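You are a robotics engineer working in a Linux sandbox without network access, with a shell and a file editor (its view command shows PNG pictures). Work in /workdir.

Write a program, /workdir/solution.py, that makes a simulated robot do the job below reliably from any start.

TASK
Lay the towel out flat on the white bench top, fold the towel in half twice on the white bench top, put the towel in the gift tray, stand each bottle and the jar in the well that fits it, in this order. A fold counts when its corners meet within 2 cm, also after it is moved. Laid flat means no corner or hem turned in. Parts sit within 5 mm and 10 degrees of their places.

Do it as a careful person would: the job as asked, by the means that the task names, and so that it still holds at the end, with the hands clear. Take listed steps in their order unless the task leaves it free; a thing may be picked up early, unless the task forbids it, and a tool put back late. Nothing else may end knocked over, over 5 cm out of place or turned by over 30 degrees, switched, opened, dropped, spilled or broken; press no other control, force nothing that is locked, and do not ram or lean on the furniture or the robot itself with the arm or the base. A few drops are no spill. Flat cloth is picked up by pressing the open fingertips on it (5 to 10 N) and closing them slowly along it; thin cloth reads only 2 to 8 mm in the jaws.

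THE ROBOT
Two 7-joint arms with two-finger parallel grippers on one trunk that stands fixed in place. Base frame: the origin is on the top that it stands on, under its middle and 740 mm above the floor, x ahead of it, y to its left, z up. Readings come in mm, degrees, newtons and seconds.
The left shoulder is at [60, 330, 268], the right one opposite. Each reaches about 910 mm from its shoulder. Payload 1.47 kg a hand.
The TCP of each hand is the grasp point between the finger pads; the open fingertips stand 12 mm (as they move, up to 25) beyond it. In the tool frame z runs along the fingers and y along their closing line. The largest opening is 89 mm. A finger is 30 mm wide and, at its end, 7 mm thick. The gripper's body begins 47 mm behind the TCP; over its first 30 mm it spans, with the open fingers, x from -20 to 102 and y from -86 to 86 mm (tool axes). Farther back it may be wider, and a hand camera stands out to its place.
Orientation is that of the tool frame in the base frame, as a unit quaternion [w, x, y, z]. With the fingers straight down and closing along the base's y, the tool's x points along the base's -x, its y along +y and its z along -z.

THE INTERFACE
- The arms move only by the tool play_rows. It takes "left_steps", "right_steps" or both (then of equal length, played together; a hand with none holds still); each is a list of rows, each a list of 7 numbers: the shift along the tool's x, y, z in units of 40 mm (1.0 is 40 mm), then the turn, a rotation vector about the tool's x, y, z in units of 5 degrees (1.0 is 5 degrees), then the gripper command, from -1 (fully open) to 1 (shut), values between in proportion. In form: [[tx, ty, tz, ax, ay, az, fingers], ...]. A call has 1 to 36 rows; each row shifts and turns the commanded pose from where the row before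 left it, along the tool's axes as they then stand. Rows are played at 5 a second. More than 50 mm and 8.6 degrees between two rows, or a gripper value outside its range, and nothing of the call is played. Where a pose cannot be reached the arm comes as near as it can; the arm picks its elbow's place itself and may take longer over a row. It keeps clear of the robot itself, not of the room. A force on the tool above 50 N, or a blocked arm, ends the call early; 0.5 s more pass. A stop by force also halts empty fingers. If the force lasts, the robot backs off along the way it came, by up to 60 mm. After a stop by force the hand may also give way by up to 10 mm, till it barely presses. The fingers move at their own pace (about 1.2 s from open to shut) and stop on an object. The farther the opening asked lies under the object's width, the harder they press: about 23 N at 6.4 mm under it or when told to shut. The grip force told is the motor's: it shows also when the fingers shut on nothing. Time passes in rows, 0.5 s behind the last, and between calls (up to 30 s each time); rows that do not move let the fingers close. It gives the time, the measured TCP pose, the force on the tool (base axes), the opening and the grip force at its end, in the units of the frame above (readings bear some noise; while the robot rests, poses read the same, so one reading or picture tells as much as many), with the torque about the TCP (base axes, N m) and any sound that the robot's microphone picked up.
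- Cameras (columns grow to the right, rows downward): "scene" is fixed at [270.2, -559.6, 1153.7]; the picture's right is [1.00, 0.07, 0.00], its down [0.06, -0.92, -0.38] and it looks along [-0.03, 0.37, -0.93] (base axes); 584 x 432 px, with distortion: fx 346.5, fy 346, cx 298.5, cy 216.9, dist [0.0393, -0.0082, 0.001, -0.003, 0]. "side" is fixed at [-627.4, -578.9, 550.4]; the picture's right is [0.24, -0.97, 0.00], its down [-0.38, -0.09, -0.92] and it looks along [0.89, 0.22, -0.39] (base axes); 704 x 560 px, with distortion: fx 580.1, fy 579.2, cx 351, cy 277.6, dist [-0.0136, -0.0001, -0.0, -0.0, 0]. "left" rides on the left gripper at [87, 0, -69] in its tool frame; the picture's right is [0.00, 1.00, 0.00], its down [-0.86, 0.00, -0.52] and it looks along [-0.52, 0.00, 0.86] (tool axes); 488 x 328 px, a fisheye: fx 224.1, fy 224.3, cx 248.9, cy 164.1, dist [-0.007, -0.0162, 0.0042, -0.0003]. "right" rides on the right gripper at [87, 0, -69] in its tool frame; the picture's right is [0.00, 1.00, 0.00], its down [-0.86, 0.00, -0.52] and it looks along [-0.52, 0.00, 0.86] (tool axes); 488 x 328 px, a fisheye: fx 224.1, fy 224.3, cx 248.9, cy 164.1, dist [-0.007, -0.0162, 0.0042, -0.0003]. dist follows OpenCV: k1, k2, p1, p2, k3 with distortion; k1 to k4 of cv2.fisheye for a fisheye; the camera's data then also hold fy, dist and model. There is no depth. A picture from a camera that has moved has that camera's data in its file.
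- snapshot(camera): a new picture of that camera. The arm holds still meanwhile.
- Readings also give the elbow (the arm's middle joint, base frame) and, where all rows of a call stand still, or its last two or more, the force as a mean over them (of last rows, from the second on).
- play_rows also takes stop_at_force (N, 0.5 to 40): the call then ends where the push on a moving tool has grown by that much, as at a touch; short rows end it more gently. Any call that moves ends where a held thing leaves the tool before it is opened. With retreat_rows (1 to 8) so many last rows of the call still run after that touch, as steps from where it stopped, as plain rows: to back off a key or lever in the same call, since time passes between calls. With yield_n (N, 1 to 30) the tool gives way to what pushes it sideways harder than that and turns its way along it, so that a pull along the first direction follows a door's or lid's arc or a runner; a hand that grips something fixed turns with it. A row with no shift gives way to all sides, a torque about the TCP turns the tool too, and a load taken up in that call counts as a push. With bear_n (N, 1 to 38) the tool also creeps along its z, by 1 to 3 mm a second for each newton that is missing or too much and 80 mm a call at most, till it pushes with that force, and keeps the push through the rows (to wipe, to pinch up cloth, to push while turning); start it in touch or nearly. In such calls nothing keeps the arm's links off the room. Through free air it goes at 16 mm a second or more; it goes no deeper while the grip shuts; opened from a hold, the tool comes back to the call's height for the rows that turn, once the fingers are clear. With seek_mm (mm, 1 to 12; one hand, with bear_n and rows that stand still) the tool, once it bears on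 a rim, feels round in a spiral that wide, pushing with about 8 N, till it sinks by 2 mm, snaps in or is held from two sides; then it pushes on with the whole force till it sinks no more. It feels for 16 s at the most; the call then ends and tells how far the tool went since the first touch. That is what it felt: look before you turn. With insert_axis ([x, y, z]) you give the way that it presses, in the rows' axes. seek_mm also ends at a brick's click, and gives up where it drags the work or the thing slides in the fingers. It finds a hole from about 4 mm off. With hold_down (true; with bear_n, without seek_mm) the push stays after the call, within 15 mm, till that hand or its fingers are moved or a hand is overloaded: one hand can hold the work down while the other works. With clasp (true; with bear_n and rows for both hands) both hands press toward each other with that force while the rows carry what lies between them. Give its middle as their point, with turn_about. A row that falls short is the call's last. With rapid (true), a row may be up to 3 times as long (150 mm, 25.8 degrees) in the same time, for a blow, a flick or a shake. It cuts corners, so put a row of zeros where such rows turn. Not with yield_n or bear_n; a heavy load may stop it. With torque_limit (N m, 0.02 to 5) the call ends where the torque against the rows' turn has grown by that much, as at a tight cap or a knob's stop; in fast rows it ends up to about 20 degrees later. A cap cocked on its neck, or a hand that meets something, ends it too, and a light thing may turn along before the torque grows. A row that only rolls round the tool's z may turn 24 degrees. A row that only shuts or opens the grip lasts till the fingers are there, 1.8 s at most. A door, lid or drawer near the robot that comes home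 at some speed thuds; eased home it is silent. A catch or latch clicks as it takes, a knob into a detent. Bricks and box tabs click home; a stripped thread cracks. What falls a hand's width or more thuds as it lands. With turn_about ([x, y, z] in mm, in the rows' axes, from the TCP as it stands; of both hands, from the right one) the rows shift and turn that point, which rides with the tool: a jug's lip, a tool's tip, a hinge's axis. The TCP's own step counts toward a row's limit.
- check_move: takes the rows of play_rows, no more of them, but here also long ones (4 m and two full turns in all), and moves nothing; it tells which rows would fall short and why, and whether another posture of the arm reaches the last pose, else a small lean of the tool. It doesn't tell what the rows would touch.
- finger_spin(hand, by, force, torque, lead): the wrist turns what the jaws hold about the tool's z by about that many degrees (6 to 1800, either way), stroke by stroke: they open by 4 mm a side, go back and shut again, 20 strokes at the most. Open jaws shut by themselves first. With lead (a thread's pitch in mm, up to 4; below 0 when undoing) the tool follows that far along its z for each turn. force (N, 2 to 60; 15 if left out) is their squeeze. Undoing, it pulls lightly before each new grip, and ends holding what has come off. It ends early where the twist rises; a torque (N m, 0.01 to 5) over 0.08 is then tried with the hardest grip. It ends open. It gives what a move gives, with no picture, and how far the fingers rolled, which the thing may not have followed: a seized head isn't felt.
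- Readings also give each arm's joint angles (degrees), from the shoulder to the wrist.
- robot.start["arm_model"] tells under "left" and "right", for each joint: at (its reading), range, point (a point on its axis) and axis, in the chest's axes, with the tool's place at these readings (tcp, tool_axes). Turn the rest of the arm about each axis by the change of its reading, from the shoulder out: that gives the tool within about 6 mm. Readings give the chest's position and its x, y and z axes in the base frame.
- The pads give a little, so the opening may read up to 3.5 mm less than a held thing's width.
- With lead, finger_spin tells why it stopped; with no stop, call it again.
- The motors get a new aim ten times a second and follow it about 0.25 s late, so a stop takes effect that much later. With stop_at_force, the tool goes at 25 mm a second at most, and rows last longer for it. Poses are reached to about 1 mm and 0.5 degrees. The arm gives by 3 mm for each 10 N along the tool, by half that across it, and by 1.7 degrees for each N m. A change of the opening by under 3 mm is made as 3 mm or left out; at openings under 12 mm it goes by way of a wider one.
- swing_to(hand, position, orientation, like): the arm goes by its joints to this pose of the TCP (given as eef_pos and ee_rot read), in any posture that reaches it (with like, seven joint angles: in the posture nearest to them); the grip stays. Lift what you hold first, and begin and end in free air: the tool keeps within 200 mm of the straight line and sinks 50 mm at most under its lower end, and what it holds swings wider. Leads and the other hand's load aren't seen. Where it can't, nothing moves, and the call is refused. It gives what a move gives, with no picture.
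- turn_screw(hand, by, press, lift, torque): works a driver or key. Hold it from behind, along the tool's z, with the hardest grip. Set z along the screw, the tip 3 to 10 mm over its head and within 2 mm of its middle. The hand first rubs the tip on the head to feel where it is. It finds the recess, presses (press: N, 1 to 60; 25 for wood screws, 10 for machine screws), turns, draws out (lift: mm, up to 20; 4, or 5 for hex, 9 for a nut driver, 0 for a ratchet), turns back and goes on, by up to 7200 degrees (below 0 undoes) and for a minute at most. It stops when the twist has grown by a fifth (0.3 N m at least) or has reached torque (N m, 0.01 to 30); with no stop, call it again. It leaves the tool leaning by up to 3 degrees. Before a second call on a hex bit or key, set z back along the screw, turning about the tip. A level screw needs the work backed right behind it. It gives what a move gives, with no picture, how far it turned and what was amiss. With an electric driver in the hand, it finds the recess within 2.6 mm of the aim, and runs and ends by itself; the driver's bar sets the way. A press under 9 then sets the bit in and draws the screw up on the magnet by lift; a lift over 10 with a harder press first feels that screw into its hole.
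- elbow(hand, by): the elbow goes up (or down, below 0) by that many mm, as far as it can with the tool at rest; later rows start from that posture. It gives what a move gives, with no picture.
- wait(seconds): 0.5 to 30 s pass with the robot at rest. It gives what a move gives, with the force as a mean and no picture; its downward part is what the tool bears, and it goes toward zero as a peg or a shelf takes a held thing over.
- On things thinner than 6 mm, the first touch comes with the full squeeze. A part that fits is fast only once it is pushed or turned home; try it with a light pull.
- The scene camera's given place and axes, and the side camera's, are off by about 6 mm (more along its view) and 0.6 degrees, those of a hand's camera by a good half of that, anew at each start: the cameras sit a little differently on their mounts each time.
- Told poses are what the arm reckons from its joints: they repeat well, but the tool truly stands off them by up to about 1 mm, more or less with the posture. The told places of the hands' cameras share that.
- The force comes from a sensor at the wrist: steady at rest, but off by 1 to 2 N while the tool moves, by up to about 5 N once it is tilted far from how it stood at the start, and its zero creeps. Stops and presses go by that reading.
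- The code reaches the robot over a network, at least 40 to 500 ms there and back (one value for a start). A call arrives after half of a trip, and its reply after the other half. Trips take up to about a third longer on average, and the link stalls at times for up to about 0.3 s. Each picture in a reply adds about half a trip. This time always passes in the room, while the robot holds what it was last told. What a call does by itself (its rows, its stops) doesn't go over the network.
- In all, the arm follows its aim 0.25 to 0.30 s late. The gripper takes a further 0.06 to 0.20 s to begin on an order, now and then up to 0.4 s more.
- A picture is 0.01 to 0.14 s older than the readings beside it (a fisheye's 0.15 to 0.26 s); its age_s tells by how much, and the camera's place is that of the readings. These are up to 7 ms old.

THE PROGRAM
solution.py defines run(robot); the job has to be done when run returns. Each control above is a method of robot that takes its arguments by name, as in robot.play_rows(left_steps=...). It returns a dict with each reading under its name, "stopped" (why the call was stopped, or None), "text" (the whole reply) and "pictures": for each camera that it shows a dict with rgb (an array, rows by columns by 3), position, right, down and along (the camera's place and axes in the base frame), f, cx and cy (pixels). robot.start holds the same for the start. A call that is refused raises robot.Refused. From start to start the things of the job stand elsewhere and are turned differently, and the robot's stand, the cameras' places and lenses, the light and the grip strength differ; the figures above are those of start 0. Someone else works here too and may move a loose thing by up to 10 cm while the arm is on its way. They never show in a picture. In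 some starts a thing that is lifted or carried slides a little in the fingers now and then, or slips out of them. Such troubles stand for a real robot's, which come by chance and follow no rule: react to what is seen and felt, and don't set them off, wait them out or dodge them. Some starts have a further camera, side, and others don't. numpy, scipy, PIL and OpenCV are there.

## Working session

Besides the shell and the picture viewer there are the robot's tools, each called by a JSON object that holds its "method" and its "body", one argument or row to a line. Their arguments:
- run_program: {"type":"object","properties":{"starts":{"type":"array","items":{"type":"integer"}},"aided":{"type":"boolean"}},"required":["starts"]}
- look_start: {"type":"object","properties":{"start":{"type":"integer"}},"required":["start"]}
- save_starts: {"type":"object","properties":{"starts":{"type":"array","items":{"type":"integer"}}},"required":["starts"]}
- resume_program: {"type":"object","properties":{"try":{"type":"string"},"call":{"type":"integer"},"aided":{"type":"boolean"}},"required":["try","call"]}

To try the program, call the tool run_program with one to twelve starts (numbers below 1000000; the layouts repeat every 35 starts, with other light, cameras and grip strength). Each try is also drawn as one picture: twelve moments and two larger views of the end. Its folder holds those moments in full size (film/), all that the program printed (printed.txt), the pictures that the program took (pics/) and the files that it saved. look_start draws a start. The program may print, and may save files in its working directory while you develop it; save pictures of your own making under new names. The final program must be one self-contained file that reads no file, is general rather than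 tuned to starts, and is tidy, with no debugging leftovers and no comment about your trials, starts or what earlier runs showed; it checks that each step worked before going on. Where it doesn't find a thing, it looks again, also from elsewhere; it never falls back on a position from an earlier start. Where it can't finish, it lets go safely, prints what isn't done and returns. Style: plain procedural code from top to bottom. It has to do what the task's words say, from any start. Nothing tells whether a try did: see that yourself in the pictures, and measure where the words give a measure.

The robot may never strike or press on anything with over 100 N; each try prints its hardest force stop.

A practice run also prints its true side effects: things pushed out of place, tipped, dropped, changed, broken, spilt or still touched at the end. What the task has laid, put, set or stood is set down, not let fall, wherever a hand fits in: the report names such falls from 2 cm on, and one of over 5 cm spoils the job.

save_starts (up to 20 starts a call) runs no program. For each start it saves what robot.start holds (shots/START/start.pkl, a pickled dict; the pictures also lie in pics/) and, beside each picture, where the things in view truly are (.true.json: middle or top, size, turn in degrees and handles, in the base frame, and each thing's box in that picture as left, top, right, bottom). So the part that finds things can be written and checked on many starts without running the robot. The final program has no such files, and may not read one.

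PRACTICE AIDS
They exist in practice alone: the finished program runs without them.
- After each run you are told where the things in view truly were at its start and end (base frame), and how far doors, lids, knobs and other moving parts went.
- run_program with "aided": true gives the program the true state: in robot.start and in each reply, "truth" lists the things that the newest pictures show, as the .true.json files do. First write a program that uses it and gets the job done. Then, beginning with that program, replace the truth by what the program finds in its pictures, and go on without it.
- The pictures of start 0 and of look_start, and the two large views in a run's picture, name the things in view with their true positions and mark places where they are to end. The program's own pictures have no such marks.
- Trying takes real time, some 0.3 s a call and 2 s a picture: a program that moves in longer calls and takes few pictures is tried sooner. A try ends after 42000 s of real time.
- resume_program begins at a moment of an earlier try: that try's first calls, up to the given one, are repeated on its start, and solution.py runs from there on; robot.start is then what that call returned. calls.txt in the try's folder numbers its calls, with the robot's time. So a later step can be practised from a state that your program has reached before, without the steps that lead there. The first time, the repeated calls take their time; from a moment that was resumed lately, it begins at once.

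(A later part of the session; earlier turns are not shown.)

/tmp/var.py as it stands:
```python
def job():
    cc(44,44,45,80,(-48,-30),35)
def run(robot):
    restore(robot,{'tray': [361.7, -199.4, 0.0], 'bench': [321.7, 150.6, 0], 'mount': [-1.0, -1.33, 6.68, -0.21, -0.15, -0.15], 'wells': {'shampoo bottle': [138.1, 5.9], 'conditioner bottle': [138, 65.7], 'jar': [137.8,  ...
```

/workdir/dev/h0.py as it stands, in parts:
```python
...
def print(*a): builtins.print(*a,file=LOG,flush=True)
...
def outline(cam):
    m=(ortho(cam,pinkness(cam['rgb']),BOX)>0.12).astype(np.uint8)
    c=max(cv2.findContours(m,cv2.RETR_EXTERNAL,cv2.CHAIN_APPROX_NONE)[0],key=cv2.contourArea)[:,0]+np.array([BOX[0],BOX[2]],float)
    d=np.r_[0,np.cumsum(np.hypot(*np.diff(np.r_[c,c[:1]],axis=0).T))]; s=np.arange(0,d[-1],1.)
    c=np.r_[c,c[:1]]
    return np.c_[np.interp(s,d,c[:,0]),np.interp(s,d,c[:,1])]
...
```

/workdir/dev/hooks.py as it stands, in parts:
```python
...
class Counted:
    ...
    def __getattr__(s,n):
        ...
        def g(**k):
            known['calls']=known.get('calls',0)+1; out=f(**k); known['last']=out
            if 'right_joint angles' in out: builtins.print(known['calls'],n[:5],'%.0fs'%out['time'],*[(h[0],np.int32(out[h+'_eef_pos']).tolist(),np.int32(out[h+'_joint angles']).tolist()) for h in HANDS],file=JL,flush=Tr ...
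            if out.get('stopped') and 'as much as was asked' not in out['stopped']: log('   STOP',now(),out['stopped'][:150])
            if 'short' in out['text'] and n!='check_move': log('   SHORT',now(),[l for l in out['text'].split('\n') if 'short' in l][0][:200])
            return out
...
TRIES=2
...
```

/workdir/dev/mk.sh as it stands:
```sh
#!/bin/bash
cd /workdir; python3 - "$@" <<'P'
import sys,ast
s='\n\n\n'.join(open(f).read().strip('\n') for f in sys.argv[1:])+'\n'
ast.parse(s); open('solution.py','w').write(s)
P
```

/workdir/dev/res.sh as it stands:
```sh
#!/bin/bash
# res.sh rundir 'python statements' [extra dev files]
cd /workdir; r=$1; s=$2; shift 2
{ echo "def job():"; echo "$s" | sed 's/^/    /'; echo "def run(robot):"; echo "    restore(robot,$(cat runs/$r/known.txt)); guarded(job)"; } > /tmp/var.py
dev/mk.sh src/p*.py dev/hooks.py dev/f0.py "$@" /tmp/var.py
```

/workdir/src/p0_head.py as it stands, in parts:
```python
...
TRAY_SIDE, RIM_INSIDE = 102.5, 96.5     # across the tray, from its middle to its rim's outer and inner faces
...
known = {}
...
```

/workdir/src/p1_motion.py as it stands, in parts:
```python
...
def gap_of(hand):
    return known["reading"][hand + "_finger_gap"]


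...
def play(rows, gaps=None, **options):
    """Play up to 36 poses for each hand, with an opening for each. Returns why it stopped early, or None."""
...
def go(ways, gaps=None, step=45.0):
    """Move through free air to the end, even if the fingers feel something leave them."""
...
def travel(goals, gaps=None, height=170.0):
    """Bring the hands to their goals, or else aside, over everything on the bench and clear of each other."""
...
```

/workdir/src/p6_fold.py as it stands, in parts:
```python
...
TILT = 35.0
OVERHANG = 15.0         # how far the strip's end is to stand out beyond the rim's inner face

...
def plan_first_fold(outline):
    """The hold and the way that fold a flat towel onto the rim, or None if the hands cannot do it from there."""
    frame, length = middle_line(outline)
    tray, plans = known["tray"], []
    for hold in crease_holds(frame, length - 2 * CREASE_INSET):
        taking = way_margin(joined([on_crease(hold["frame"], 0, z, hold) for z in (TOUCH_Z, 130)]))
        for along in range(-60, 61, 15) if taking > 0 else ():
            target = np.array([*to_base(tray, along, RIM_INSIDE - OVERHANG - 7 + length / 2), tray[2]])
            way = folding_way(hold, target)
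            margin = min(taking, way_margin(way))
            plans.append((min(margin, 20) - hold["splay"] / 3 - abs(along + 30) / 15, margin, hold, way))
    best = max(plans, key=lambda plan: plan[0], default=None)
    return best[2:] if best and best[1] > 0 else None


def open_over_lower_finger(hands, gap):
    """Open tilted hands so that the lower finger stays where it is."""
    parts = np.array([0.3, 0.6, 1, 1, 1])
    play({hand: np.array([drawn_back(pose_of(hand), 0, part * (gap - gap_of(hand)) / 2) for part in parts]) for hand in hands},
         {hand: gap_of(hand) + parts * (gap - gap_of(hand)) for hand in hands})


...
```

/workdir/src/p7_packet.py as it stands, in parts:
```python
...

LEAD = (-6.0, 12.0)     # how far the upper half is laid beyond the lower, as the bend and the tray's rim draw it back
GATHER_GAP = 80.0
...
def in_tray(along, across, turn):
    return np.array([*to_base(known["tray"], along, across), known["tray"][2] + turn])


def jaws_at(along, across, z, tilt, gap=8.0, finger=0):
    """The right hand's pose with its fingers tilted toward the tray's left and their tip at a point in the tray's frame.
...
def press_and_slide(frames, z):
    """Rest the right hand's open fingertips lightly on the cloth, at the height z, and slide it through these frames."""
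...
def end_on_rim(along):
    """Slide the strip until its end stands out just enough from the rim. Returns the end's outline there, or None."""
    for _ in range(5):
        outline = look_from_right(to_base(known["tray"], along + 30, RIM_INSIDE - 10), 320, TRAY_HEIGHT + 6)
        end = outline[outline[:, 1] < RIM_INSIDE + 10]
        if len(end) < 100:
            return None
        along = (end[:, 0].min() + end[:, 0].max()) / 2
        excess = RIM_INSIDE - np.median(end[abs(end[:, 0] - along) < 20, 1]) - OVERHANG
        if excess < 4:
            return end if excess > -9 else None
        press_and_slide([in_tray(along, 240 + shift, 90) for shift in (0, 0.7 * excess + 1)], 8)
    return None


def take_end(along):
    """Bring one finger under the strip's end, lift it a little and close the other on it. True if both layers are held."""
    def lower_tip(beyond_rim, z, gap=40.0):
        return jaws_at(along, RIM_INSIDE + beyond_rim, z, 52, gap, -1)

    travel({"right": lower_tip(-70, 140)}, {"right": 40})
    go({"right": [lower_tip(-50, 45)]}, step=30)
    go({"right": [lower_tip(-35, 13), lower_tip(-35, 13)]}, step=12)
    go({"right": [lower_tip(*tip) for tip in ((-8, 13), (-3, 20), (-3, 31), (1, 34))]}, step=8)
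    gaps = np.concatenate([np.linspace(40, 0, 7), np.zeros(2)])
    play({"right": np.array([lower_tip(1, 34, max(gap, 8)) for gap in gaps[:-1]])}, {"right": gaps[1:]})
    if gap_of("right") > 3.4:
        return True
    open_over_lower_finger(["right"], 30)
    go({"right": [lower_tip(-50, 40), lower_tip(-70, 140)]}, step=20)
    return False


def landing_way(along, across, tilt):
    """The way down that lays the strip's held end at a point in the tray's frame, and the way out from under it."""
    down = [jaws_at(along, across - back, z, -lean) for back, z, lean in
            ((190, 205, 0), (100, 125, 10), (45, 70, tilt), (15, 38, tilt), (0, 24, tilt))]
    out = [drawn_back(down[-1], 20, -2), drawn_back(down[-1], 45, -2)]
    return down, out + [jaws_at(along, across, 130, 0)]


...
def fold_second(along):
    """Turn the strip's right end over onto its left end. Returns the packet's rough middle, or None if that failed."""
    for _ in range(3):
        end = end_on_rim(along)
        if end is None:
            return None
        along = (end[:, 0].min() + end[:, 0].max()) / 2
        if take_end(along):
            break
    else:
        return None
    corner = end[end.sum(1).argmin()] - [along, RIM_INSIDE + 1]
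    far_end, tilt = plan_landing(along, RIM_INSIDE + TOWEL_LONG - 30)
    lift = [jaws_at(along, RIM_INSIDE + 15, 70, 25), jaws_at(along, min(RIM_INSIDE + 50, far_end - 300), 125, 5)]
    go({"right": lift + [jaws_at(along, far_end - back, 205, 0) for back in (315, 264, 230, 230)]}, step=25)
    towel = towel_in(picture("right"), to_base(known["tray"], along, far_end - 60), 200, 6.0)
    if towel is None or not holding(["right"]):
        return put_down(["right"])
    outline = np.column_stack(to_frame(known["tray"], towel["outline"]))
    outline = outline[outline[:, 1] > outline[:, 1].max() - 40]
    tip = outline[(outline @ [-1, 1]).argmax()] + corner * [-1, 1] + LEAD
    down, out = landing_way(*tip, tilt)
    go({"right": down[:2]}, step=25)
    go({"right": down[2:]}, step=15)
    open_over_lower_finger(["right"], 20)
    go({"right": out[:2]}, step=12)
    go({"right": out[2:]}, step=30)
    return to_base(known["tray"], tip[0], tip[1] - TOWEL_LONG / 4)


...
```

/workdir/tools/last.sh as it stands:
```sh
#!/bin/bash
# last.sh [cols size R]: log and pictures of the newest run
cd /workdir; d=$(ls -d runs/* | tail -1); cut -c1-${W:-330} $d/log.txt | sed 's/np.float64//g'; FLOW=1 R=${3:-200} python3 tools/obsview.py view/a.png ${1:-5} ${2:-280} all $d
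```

View /workdir/view/a.png

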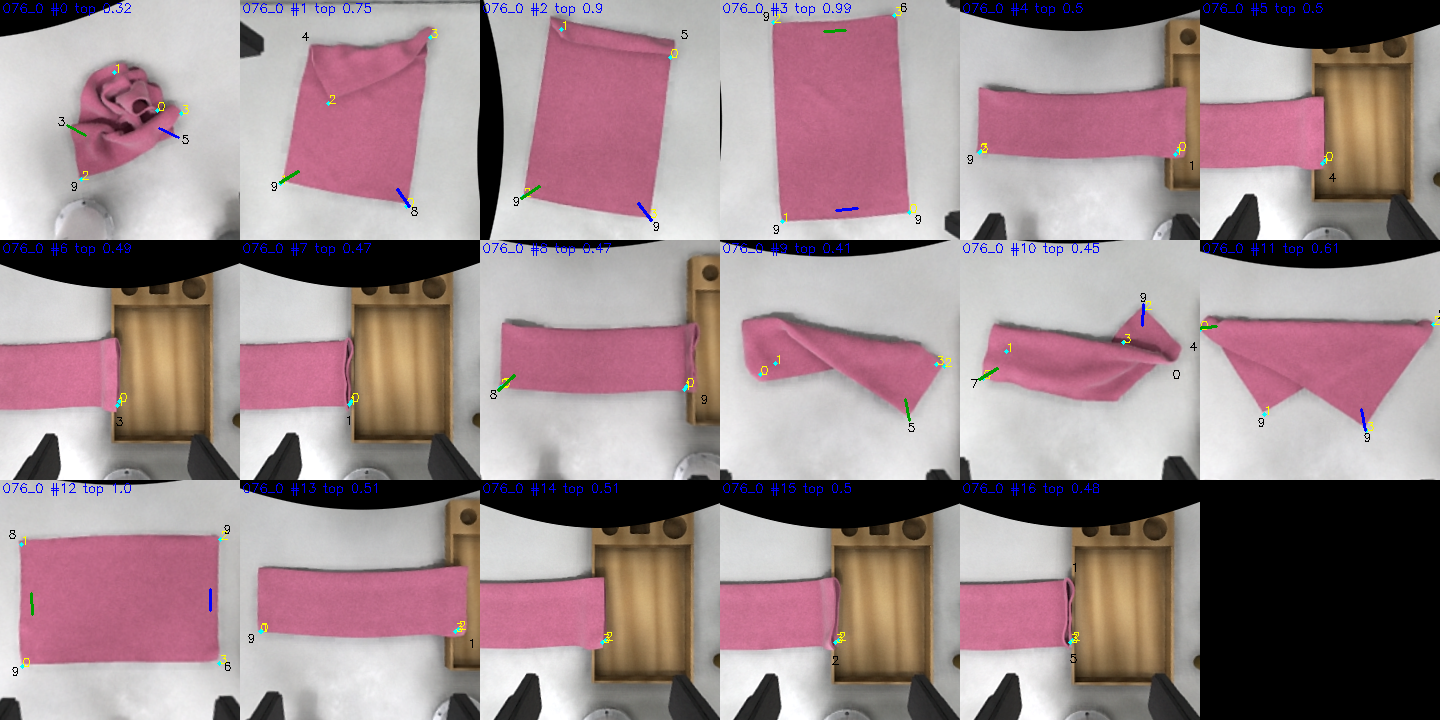

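```bash
cd /workdir
sed -n 1,100p runs/076_start0/joints.txt | cut -c1-170
```

```text
2 play_ 6s ('l', [265, 535, 379], [-28, -36, -10, 123, -6, 92, -37]) ('r', [380, -328, 250], [-43, -42, 43, 140, 13, 71, 78])
4 play_ 13s ('l', [265, 534, 380], [-28, -36, -10, 123, -6, 92, -37]) ('r', [493, -468, 290], [-9, 0, -15, 106, 13, 80, -117])
6 play_ 16s ('l', [265, 535, 379], [-28, -35, -10, 123, -6, 92, -37]) ('r', [353, -467, 147], [-12, -16, -19, 146, 8, 57, -126])
8 play_ 18s ('l', [264, 535, 380], [-28, -36, -10, 123, -6, 92, -37]) ('r', [493, -467, 146], [-7, 7, -16, 121, 18, 58, -125])
10 play_ 22s ('l', [265, 534, 379], [-28, -36, -10, 123, -6, 92, -37]) ('r', [425, -402, 145], [-15, -20, 3, 157, 8, 28, -19])
12 play_ 27s ('l', [265, 535, 380], [-28, -35, -11, 122, -6, 92, -37]) ('r', [493, -336, 145], [-40, 1, 46, 131, -20, 51, 109])
14 play_ 30s ('l', [265, 535, 379], [-28, -36, -10, 123, -6, 92, -37]) ('r', [353, -335, 146], [-29, -34, 38, 157, 7, 51, 89])
16 play_ 33s ('l', [264, 534, 380], [-28, -36, -10, 123, -6, 92, -37]) ('r', [373, -335, 250], [-30, -37, 32, 142, 4, 69, 85])
19 play_ 37s ('l', [226, 250, 401], [-22, -73, 18, 133, 17, 102, 9]) ('r', [264, -536, 379], [-9, -39, -22, 122, -13, 94, -28])
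21 play_ 44s ('l', [274, 352, 130], [-14, -50, 9, 172, 8, 58, -42]) ('r', [271, 152, 129], [52, 17, 15, 112, -6, 50, -84])
22 play_ 45s ('l', [275, 351, 60], [-14, -34, 12, 178, 11, 36, -42]) ('r', [270, 151, 60], [52, 24, 14, 114, -8, 41, -82])
23 play_ 46s ('l', [275, 351, 33], [-13, -25, 12, 179, 12, 26, -42]) ('r', [270, 151, 34], [53, 27, 13, 115, -10, 37, -82])
24 play_ 57s ('l', [275, 351, 33], [-13, -25, 12, 179, 13, 25, -43]) ('r', [272, 154, 33], [53, 27, 13, 115, -10, 37, -81])
25 play_ 58s ('l', [275, 351, 55], [-13, -33, 11, 179, 12, 34, -42]) ('r', [269, 151, 53], [52, 25, 14, 115, -9, 40, -82])
26 play_ 62s ('l', [340, 94, 489], [-11, -18, 37, 86, 11, 108, 4]) ('r', [338, -96, 489], [35, -14, 3, 87, 0, 106, -120])
27 wait 63s ('l', [340, 94, 489], [-11, -18, 37, 86, 11, 108, 4]) ('r', [338, -96, 489], [35, -14, 3, 87, 0, 106, -120])
28 play_ 65s ('l', [339, 115, 489], [-11, -20, 34, 88, 11, 108, 0]) ('r', [338, -116, 489], [34, -16, 1, 89, 0, 106, -122])
29 wait 66s ('l', [339, 115, 489], [-11, -20, 34, 88, 11, 108, 0]) ('r', [338, -116, 489], [34, -16, 1, 89, 0, 106, -122])
30 play_ 71s ('l', [159, 110, 478], [-1, -48, 27, 104, 22, 118, 3]) ('r', [158, -112, 480], [39, -38, 12, 105, 8, 111, -107])
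31 play_ 76s ('l', [610, 110, 34], [-6, 43, 33, 96, -29, 48, 15]) ('r', [609, -111, 34], [24, 37, -3, 97, 2, 45, -140])
32 play_ 80s ('l', [610, 111, 33], [-6, 43, 33, 96, -29, 48, 15]) ('r', [611, -111, 35], [24, 37, -3, 97, 2, 45, -140])
33 play_ 81s ('l', [610, 109, 150], [-8, 32, 38, 92, -21, 61, 10]) ('r', [607, -111, 146], [23, 27, -2, 93, 1, 59, -139])
34 play_ 86s ('l', [400, 64, 401], [-18, -20, 39, 105, 26, 85, -71]) ('r', [265, -534, 378], [-14, -38, -19, 123, -11, 93, -30])
36 play_ 92s ('l', [353, 168, 129], [-43, -48, 68, 148, 50, 64, 22]) ('r', [309, -79, 130], [40, -13, 4, 149, 1, 44, -81])
37 play_ 93s ('l', [353, 167, 59], [-51, -42, 84, 151, 59, 52, 18]) ('r', [310, -80, 60], [40, -3, 5, 152, 0, 30, -81])
38 play_ 94s ('l', [353, 167, 32], [-57, -40, 93, 151, 63, 47, 16]) ('r', [307, -79, 32], [39, 2, 5, 153, 0, 24, -81])
39 play_ 104s ('l', [355, 163, 28], [-58, -40, 95, 150, 64, 46, 16]) ('r', [311, -74, 27], [39, 3, 5, 152, 0, 22, -80])
40 play_ 106s ('l', [353, 166, 49], [-52, -41, 88, 151, 60, 49, 18]) ('r', [308, -79, 49], [39, -1, 5, 153, 1, 27, -81])
41 play_ 108s ('l', [339, 122, 489], [-47, -35, 46, 87, 28, 115, 49]) ('r', [340, -119, 489], [38, -15, -1, 89, 0, 106, -99])
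42 wait 110s ('l', [339, 121, 489], [-47, -35, 46, 87, 28, 115, 48]) ('r', [340, -119, 489], [38, -15, -1, 89, 0, 107, -99])
43 play_ 111s ('l', [339, 126, 489], [-47, -36, 46, 88, 28, 115, 47]) ('r', [340, -124, 489], [38, -16, -1, 89, 0, 107, -99])
44 wait 112s ('l', [340, 126, 489], [-47, -36, 46, 88, 28, 115, 47]) ('r', [340, -124, 489], [38, -16, -1, 89, 0, 107, -99])
45 play_ 115s ('l', [159, 121, 481], [-29, -59, 27, 101, 31, 130, 49]) ('r', [159, -121, 478], [42, -38, 10, 106, 7, 111, -83])
46 play_ 120s ('l', [609, 121, 32], [-110, -63, 113, 94, 63, 67, 28]) ('r', [609, -117, 34], [26, 36, -5, 99, 5, 43, -118])
47 play_ 123s ('l', [609, 121, 32], [-110, -63, 113, 94, 63, 67, 28]) ('r', [609, -117, 33], [26, 36, -5, 99, 5, 43, -118])
48 play_ 125s ('l', [608, 121, 150], [-107, -54, 104, 91, 54, 77, 32]) ('r', [609, -117, 150], [27, 26, -7, 94, 4, 58, -117])
49 play_ 129s ('l', [264, 534, 379], [-72, -38, 17, 123, 10, 93, -57]) ('r', [401, -66, 401], [34, -14, -2, 106, 12, 80, -59])
51 play_ 133s ('l', [261, 181, 129], [-32, -84, 62, 160, 62, 93, 18]) ('r', [219, -68, 129], [46, -24, 12, 157, 7, 46, -74])
52 play_ 135s ('l', [264, 180, 60], [-13, -38, 61, 168, 49, 45, 35]) ('r', [219, -69, 60], [45, -12, 13, 161, 6, 30, -72])
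53 play_ 136s ('l', [263, 180, 32], [-4, -21, 52, 170, 38, 28, 45]) ('r', [220, -68, 33], [44, -5, 14, 161, 3, 23, -71])
54 play_ 141s ('l', [266, 176, 29], [-5, -19, 53, 170, 37, 25, 45]) ('r', [223, -61, 28], [44, -3, 14, 161, 2, 20, -70])
55 play_ 155s ('l', [267, 175, 28], [-5, -18, 53, 170, 38, 24, 45]) ('r', [225, -60, 27], [44, -3, 14, 161, 2, 20, -70])
56 play_ 156s ('l', [266, 177, 50], [-2, -27, 49, 170, 38, 33, 44]) ('r', [223, -62, 48], [44, -8, 14, 161, 5, 25, -72])
57 play_ 159s ('l', [340, 121, 490], [-14, -21, 35, 88, 12, 108, 67]) ('r', [340, -121, 490], [40, -16, -2, 89, 0, 106, -99])
58 wait 160s ('l', [340, 121, 489], [-14, -21, 35, 89, 12, 108, 67]) ('r', [340, -120, 489], [40, -16, -2, 89, 0, 106, -99])
59 play_ 161s ('l', [340, 125, 489], [-14, -22, 34, 89, 12, 108, 67]) ('r', [339, -124, 489], [40, -16, -2, 90, 0, 106, -99])
60 wait 162s ('l', [340, 124, 489], [-14, -22, 34, 89, 12, 108, 67]) ('r', [339, -124, 489], [40, -16, -2, 90, 0, 106, -99])
61 play_ 164s ('l', [340, 128, 489], [-14, -22, 33, 89, 12, 108, 66]) ('r', [339, -128, 489], [39, -17, -3, 90, 0, 106, -100])
62 wait 165s ('l', [340, 128, 489], [-14, -22, 33, 89, 12, 108, 66]) ('r', [339, -128, 489], [39, -17, -3, 90, 0, 106, -100])
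63 play_ 168s ('l', [158, 124, 480], [-4, -50, 25, 104, 22, 120, 69]) ('r', [159, -123, 480], [43, -38, 9, 106, 6, 112, -83])
64 play_ 173s ('l', [609, 123, 33], [-9, 43, 36, 97, -32, 49, 85]) ('r', [609, -123, 32], [27, 37, -7, 99, 6, 44, -120])
65 play_ 176s ('l', [610, 123, 32], [-9, 43, 36, 97, -32, 49, 85]) ('r', [609, -123, 31], [27, 37, -7, 99, 6, 44, -120])
66 play_ 178s ('l', [609, 123, 151], [-13, 33, 43, 93, -25, 62, 81]) ('r', [608, -123, 150], [28, 26, -9, 94, 5, 59, -119])
67 play_ 182s ('l', [265, 534, 380], [-42, -35, -1, 123, 0, 91, -43]) ('r', [399, -65, 401], [34, -15, -3, 107, 12, 80, -59])
69 play_ 188s ('l', [265, 535, 380], [-42, -35, -1, 123, 0, 91, -43]) ('r', [378, 47, 401], [34, 15, 27, 70, -18, 105, 128])
71 play_ 193s ('l', [588, -7, 130], [1, 44, 44, 81, -32, 67, 53]) ('r', [205, -31, 130], [42, -19, 21, 152, 9, 46, 52])
72 play_ 194s ('l', [593, -4, 60], [3, 49, 40, 84, -35, 59, 55]) ('r', [207, -28, 59], [40, -6, 24, 156, 5, 30, 55])
73 play_ 196s ('l', [594, -4, 34], [4, 52, 38, 84, -36, 56, 56]) ('r', [206, -29, 34], [39, -1, 24, 156, 1, 24, 59])
74 play_ 211s ('l', [594, -6, 28], [4, 52, 38, 84, -36, 55, 56]) ('r', [207, -27, 28], [39, 0, 24, 156, 0, 22, 61])
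75 play_ 212s ('l', [593, -4, 49], [4, 50, 38, 83, -34, 58, 55]) ('r', [206, -29, 50], [39, -4, 25, 156, 3, 27, 58])
76 play_ 218s ('l', [206, 80, 169], [-1, -13, 41, 138, 29, 82, 115]) ('r', [206, -306, 193], [52, -44, -43, 151, -13, 97, -60])
77 play_ 220s ('l', [393, 81, 34], [0, 35, 32, 109, 0, 70, 122]) ('r', [392, -304, 57], [56, 32, -56, 122, 24, 78, -108])
78 play_ 221s ('l', [385, 80, 40], [-1, 33, 33, 111, 0, 69, 122]) ('r', [383, -305, 63], [57, 30, -57, 124, 23, 78, -107])
79 play_ 224s ('l', [398, 81, 159], [-1, -5, 37, 134, 4, 50, 122]) ('r', [397, -305, 160], [56, -32, -50, 148, -29, 57, -61])
80 play_ 227s ('l', [265, 534, 380], [4, -43, -29, 122, -20, 97, -20]) ('r', [264, -112, 311], [41, -44, 10, 142, -4, 72, 50])
82 play_ 230s ('l', [265, 534, 379], [4, -43, -29, 122, -20, 97, -20]) ('r', [283, -313, 230], [25, -73, -14, 167, -19, 72, 23])
84 play_ 234s ('l', [265, 535, 379], [4, -43, -29, 122, -20, 97, -20]) ('r', [325, -161, 130], [71, -28, -40, 155, -23, 49, -38])
85 play_ 235s ('l', [265, 535, 379], [4, -43, -29, 122, -20, 97, -20]) ('r', [324, -161, 48], [77, -10, -48, 160, -17, 28, -45])
86 play_ 238s ('l', [265, 535, 379], [4, -43, -29, 122, -20, 97, -20]) ('r', [323, -156, 42], [78, -8, -48, 160, -15, 25, -45])
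87 play_ 239s ('l', [265, 535, 380], [4, -43, -29, 122, -20, 97, -20]) ('r', [324, -156, 150], [73, -30, -39, 153, -24, 54, -37])
88 play_ 243s ('l', [265, 535, 379], [4, -43, -29, 122, -19, 97, -20]) ('r', [287, -313, 230], [27, -73, -16, 166, -21, 72, 24])
90 play_ 246s ('l', [264, 535, 380], [4, -43, -29, 122, -20, 97, -20]) ('r', [323, -380, 171], [42, -63, -81, 146, -13, 73, -8])
91 play_ 247s ('l', [264, 535, 380], [4, -43, -29, 122, -20, 97, -20]) ('r', [322, -360, 75], [51, -61, -99, 151, -22, 59, -14])
92 play_ 249s ('l', [264, 535, 380], [4, -43, -29, 122, -20, 97, -20]) ('r', [323, -345, 43], [56, -61, -106, 152, -25, 52, -14])
93 play_ 251s ('l', [264, 535, 380], [4, -43, -29, 122, -20, 97, -20]) ('r', [323, -310, 64], [55, -62, -101, 157, -25, 49, -10])
94 play_ 254s ('l', [264, 535, 380], [4, -43, -29, 122, -20, 97, -20]) ('r', [323, -319, 53], [56, -61, -104, 156, -25, 49, -11])
95 play_ 255s ('l', [264, 535, 380], [4, -43, -29, 122, -20, 97, -20]) ('r', [323, -310, 64], [55, -61, -101, 157, -24, 49, -10])
96 play_ 258s ('l', [264, 535, 380], [4, -43, -29, 122, -20, 97, -20]) ('r', [323, -380, 170], [42, -63, -81, 146, -13, 73, -8])
97 play_ 260s ('l', [265, 535, 380], [4, -44, -29, 122, -20, 96, -20]) ('r', [286, -314, 230], [25, -73, -15, 167, -20, 71, 23])
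100 play_ 264s ('l', [265, 535, 379], [4, -43, -29, 122, -19, 97, -20]) ('r', [256, -55, 401], [35, -34, 18, 120, -1, 83, 53])
102 play_ 270s ('l', [270, 94, 129], [66, -22, -18, 155, -9, 46, -82]) ('r', [264, -535, 379], [23, -52, -36, 120, -29, 103, -8])
103 play_ 271s ('l', [271, 93, 59], [67, -9, -20, 159, -7, 30, -85]) ('r', [264, -535, 379], [23, -52, -36, 120, -29, 103, -8])
104 play_ 272s ('l', [271, 93, 33], [68, -3, -21, 160, -3, 23, -88]) ('r', [264, -535, 379], [23, -52, -36, 120, -29, 103, -8])
105 play_ 278s ('l', [272, 91, 31], [68, -3, -20, 160, -3, 22, -87]) ('r', [264, -535, 379], [23, -52, -36, 120, -29, 103, -8])
106 play_ 279s ('l', [270, 93, 52], [67, -8, -20, 160, -6, 28, -85]) ('r', [264, -535, 379], [23, -52, -36, 120, -29, 103, -8])
107 play_ 284s ('l', [422, 418, 566], [18, 0, -32, 55, 0, 124, -14]) ('r', [264, -535, 379], [23, -52, -36, 120, -29, 103, -8])
108 play_ 287s ('l', [420, 417, 567], [22, 0, -35, 57, 0, 123, -13]) ('r', [264, -535, 379], [23, -52, -36, 120, -29, 103, -8])
109 play_ 293s ('l', [422, -229, 33], [55, 52, 2, 72, -3, 56, 58]) ('r', [264, -535, 379], [23, -52, -36, 120, -29, 103, -8])
110 play_ 295s ('l', [422, -228, 32], [55, 52, 2, 72, -3, 55, 58]) ('r', [264, -535, 379], [23, -52, -36, 120, -29, 103, -8])
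111 play_ 297s ('l', [422, -228, 148], [55, 44, 3, 65, -2, 69, 58]) ('r', [264, -535, 379], [23, -52, -36, 120, -29, 103, -8])
112 play_ 301s ('l', [354, 0, 402], [52, -13, 1, 106, -11, 78, 55]) ('r', [265, -534, 380], [23, -52, -36, 120, -28, 104, -8])
114 play_ 304s ('l', [328, -165, 129], [58, 23, 3, 102, -1, 54, -17]) ('r', [264, -534, 379], [23, -52, -36, 121, -29, 103, -8])
115 play_ 306s ('l', [329, -165, 59], [58, 30, 3, 105, -2, 44, -17]) ('r', [264, -534, 379], [23, -52, -36, 121, -29, 103, -8])
116 play_ 307s ('l', [329, -166, 33], [58, 33, 3, 105, -2, 41, -16]) ('r', [264, -534, 379], [23, -52, -36, 121, -29, 103, -8])
117 play_ 317s ('l', [332, -167, 30], [58, 33, 3, 105, -3, 40, -16]) ('r', [264, -534, 379], [23, -52, -36, 121, -29, 103, -8])
118 play_ 318s ('l', [329, -166, 49], [58, 31, 3, 105, -3, 43, -16]) ('r', [264, -534, 379], [23, -52, -36, 121, -29, 103, -8])
119 play_ 323s ('l', [423, 416, 569], [20, 1, -35, 55, 1, 124, -14]) ('r', [264, -534, 379], [23, -52, -36, 121, -29, 103, -8])
120 play_ 326s ('l', [418, 417, 567], [23, 0, -36, 57, 0, 123, -12]) ('r', [264, -534, 379], [23, -52, -36, 121, -29, 103, -8])
121 play_ 331s ('l', [419, -230, 34], [56, 51, 0, 72, 0, 56, 57]) ('r', [264, -534, 379], [23, -52, -36, 121, -29, 103, -8])
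122 play_ 334s ('l', [418, -229, 32], [56, 51, 0, 72, 0, 55, 57]) ('r', [264, -534, 379], [23, -52, -36, 121, -29, 103, -8])
```

```bash
cd /workdir; python3 - <<'E'
s=open('src/p7_packet.py').read()
s=s.replace('''        excess = RIM_INSIDE - np.median(end[abs(end[:, 0] - along) < 20, 1]) - OVERHANG
        if excess < 4:
            return end if excess > -9 else None
        press_and_slide([in_tray(along, 240 + shift, 90) for shift in (0, 0.7 * excess + 1)], 8)''','''        overhang = RIM_INSIDE - np.median(end[abs(end[:, 0] - along) < 20, 1])
        if overhang < 22:
            return end if overhang > -8 else None
        press_and_slide([in_tray(along, 300 + shift, 90) for shift in (0, overhang - 18)], 9)''')
s=s.replace('''"""Slide the strip until its end stands out just enough from the rim. Returns''','''"""Slide the strip until its end stands out from the rim without drooping. Returns''')
s=s.replace('''        end = outline[outline[:, 1] < RIM_INSIDE + 10]''','''        end = outline[outline[:, 1] < RIM_INSIDE + 15]''')
a=s.index('def take_end'); b=s.index('def landing_way')
s=s[:a]+'''def take_end(along):
    """Bring one finger under the strip's end, tip it up and close the other on it. True if both layers are held."""
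    def lower_tip(beyond_rim, z, tilt=52, gap=40.0):
        return jaws_at(along, RIM_INSIDE + beyond_rim, z, tilt, gap, -1)

    travel({"right": lower_tip(-70, 140)}, {"right": 40})
    go({"right": [lower_tip(-50, 45)]}, step=30)
    go({"right": [lower_tip(-35, 13), lower_tip(-35, 13)]}, step=12)
    go({"right": [lower_tip(*tip) for tip in ((-8, 13), (-3, 20), (-3, 31), (2, 33, 32))]}, step=8)
    gaps = np.concatenate([np.linspace(40, 0, 7), np.zeros(2)])
    play({"right": np.array([lower_tip(2, 33, 32, max(gap, 8)) for gap in gaps[:-1]])}, {"right": gaps[1:]})
    if gap_of("right") > 3.4:
        return True
    open_over_lower_finger(["right"], 30)
    go({"right": [lower_tip(-30, 60, 32), lower_tip(-50, 140, 32)]}, step=20)
    return False


'''+s[b:]
s=s.replace('''    corner = end[end.sum(1).argmin()] - [along, RIM_INSIDE + 1]
''','''    beside, overhang = [along, RIM_INSIDE] - end[end.sum(1).argmin()]
    held = max(overhang + 2, 12 + overhang / 3)
''').replace("+ corner * [-1, 1] + LEAD","+ [beside, -held] + LEAD").replace("LEAD = (-6.0, 12.0)","LEAD = (-6.0, 14.0)")
open('src/p7_packet.py','w').write(s)
s=open('src/p6_fold.py').read()
s=s.replace("OVERHANG = 15.0         # how far the strip's end is to stand out beyond the rim's inner face","OVERHANG = 18.0         # how far the strip's end is to stand out beyond the rim's inner face").replace("RIM_INSIDE - OVERHANG - 7 + length / 2","RIM_INSIDE - OVERHANG + length / 2")
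open('src/p6_fold.py','w').write(s)
s=open('dev/hooks.py').read()
s=s.replace("TRIES=2","TRIES=1").replace("builtins.print(known['calls'],n[:5],'%.0fs'%out['time'],","builtins.print(known['calls'],n[:5],'%.0fs'%out['time'],'real %.0f'%(_time.time()-T0),").replace("OBS=[];","OBS=[]; T0=_time.time();")
open('dev/hooks.py','w').write(s)
E
sed -n 1,200p runs/076_start0/calls.txt | sed -n 80,86p
dev/res.sh 076_start0 'global lay_flat,fold_first
lay_flat=lambda: (); fold_first=lambda: -31.
pack_towel() and stand_containers()'
```

```text
80 227.2 s play_rows
81 227.3 s snapshot
82 229.9 s play_rows
83 230.1 s snapshot
84 234.0 s play_rows
85 235.0 s play_rows
86 237.9 s play_rows
```

{"method": "resume_program", "body": {
  "try": "076_start0",
  "call": 83,
  "aided": true
}}

```text
start 0: the program ran to its end; ended at 424 s after 103 calls; force stops 0; side effects: none; picture: runs/077_start0/film.png
truly, at the start (base frame, mm): towel middle [308.0, 243.0, 20.0], its own corners [[318.0, 175.0, 3.0], [400.0, 269.0, 3.0], [168.0, 341.0, 4.0], [311.0, 125.0, 27.0]], 32% lying open; white bench top top [320.0, -50.0, 0.0], turned -90.0 degrees; tray top [328.0, -400.0, 5.0], turned -90.0 degrees; round conditioner bottle middle [222.0, -576.0, 44.0], turned -48.0 degrees; small shampoo bottle middle [58.0, -514.0, 51.0], turned -62.0 degrees; small mask jar middle [341.0, -605.0, 23.0], turned -178.0 degrees
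truly, at the end (base frame, mm): towel middle [330.0, -398.0, 18.0], its own corners [[428.0, -338.0, 27.0], [430.0, -333.0, 22.0], [431.0, -333.0, 15.0], [432.0, -331.0, 10.0]], 25% lying open; white bench top top [320.0, -50.0, 0.0], turned -90.0 degrees; tray top [328.0, -400.0, 5.0], turned -90.0 degrees; round conditioner bottle middle [501.0, -334.0, 49.0], turned 101.0 degrees; small shampoo bottle middle [500.0, -394.0, 56.0], turned -90.0 degrees; small mask jar middle [500.0, -463.0, 28.0], turned 137.0 degrees; gift tray middle [360.0, -400.0, 13.0], turned -90.0 degrees
```

```bash
cd /workdir; W=230 tools/last.sh 5 280 170
```

```text
[c2 232s] end [-104.7, 82.0] [359.4, -400.6, -0.2] [[-96, 75, 28], [-104, 80, 31], [-101, 506, 13], [-99, 503, 6]]
[c7 243s] take_end True r [325, -312, 56, 0] gap 4.8/23N F[-1, 1, 0] [[-96, 94, 45], [-100, 97, 50], [-101, 506, 13], [-99, 503, 6]]
[c7 243s] landing [491.5, 40.0]
[c14 258s] FOLD2 [[-102, 504, 21], [-109, 506, 17], [-102, 504, 9], [-101, 501, 3]] 9
[c16 260s] packet True [-39.3, 400.5] [142.9, 223.7] fill 0.94 89.6 true [-41.5, 401.5] 9
[c18 264s] #2 stagger 0.0 ([[0, 0, 3], [3, 1, 9], [5, 8, 17], [3, 1, 21]], 9)
[c22 277s] gather True r [350, -64, 37, -45] gap 16.0/19N F[0, 0, 7] [[-94, 500, 21], [-99, 505, 17], [-93, 503, 9], [-92, 500, 3]] 9
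[c25 292s] CARRY True [[-48, 143, 33], [-52, 148, 27], [-48, 148, 14], [-47, 147, 3]] 6
[c27 294s] packet True [-44.3, 35.7] [140.4, 195.0] fill 0.90 61.5 true [-43.5, 36.5] 6
[c31 303s]  slide [12.5, -35.2, -64.7] [[68, 63, 27], [70, 68, 22], [71, 68, 15], [72, 70, 10]] 8
[c33 305s] packet True [-31.2, 1.8] [145.0, 209.1] fill 0.89 1.7 true [-29.4, 2.5] 8
[c35 308s] #5 stagger 0.0 ([[0, 0, 10], [-1, -2, 15], [-2, -2, 22], [-4, -7, 27]], 8)
[c35 308s] PACK True 8
[c37 311s] tray [359.2, -400.2, 0.0] ([360.0, -400.0, 13.0], -90.0, 0)
[c40 314s] look jar [340.9, -605.1, -0.3] ([341.0, -605.0, 23.0], -178.0, 0)
[c43 317s] look conditioner bottle [221.4, -575.6, -0.0] ([222.0, -576.0, 44.0], -48.0, 0)
[c46 320s] look shampoo bottle [57.5, -513.8, 118.9] ([58.0, -514.0, 51.0], -62.0, 0)
[c48 322s] look shampoo bottle [57.8, -514.1, 118.1] ([58.0, -514.0, 51.0], -62.0, 0)
[c56 341s] take shampoo bottle ([58.0, -514.2, 77.4, -62.1, -11.9, -0.1], 26, 270.0) r [243, -515, 198, -62] gap 25.2/17N F[0, 1, -1]
[c58 343s] well shampoo bottle [499.3, -395.1, 90.0] [499.3, -393.9, 90.0] ([499.0, -375.0, 171.0], -90.0, 0)
[c65 356s] look shampoo bottle [498.8, -394.6, 90.4] ([500.0, -394.0, 56.0], -90.0, 0)
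[c67 359s] look conditioner bottle [221.9, -575.8, -0.1] ([222.0, -576.0, 44.0], -48.0, 0)
[c75 372s] take conditioner bottle ([221.7, -575.2, 54.9, -60.1, -0.1, 0.1], 32, 90.0) r [222, -575, 176, -60] gap 31.2/21N F[0, 0, -1]
[c77 378s] well conditioner bottle [499.8, -334.2, 90.0] [499.1, -334.1, 90.0] ([499.0, -390.0, 160.0], 100.0, 1)
[c84 390s] look conditioner bottle [500.1, -334.8, -0.0] ([501.0, -334.0, 49.0], 101.0, 0)
[c86 394s] look jar [341.2, -605.4, -0.0] ([341.0, -605.0, 23.0], -178.0, 0)
[c94 409s] take jar ([341.4, -605.7, 49.6, -45.0, -0.2, 0.3], 46, 270.0) r [342, -605, 169, -45] gap 45.5/22N F[0, 0, -1]
[c96 411s] well jar [499.6, -463.8, 90.0] [499.1, -463.6, 90.0] ([499.0, -406.0, 142.0], 137.0, 0)
[c103 424s] look jar [500.2, -463.2, -0.0] ([500.0, -463.0, 28.0], 137.0, 0)
```

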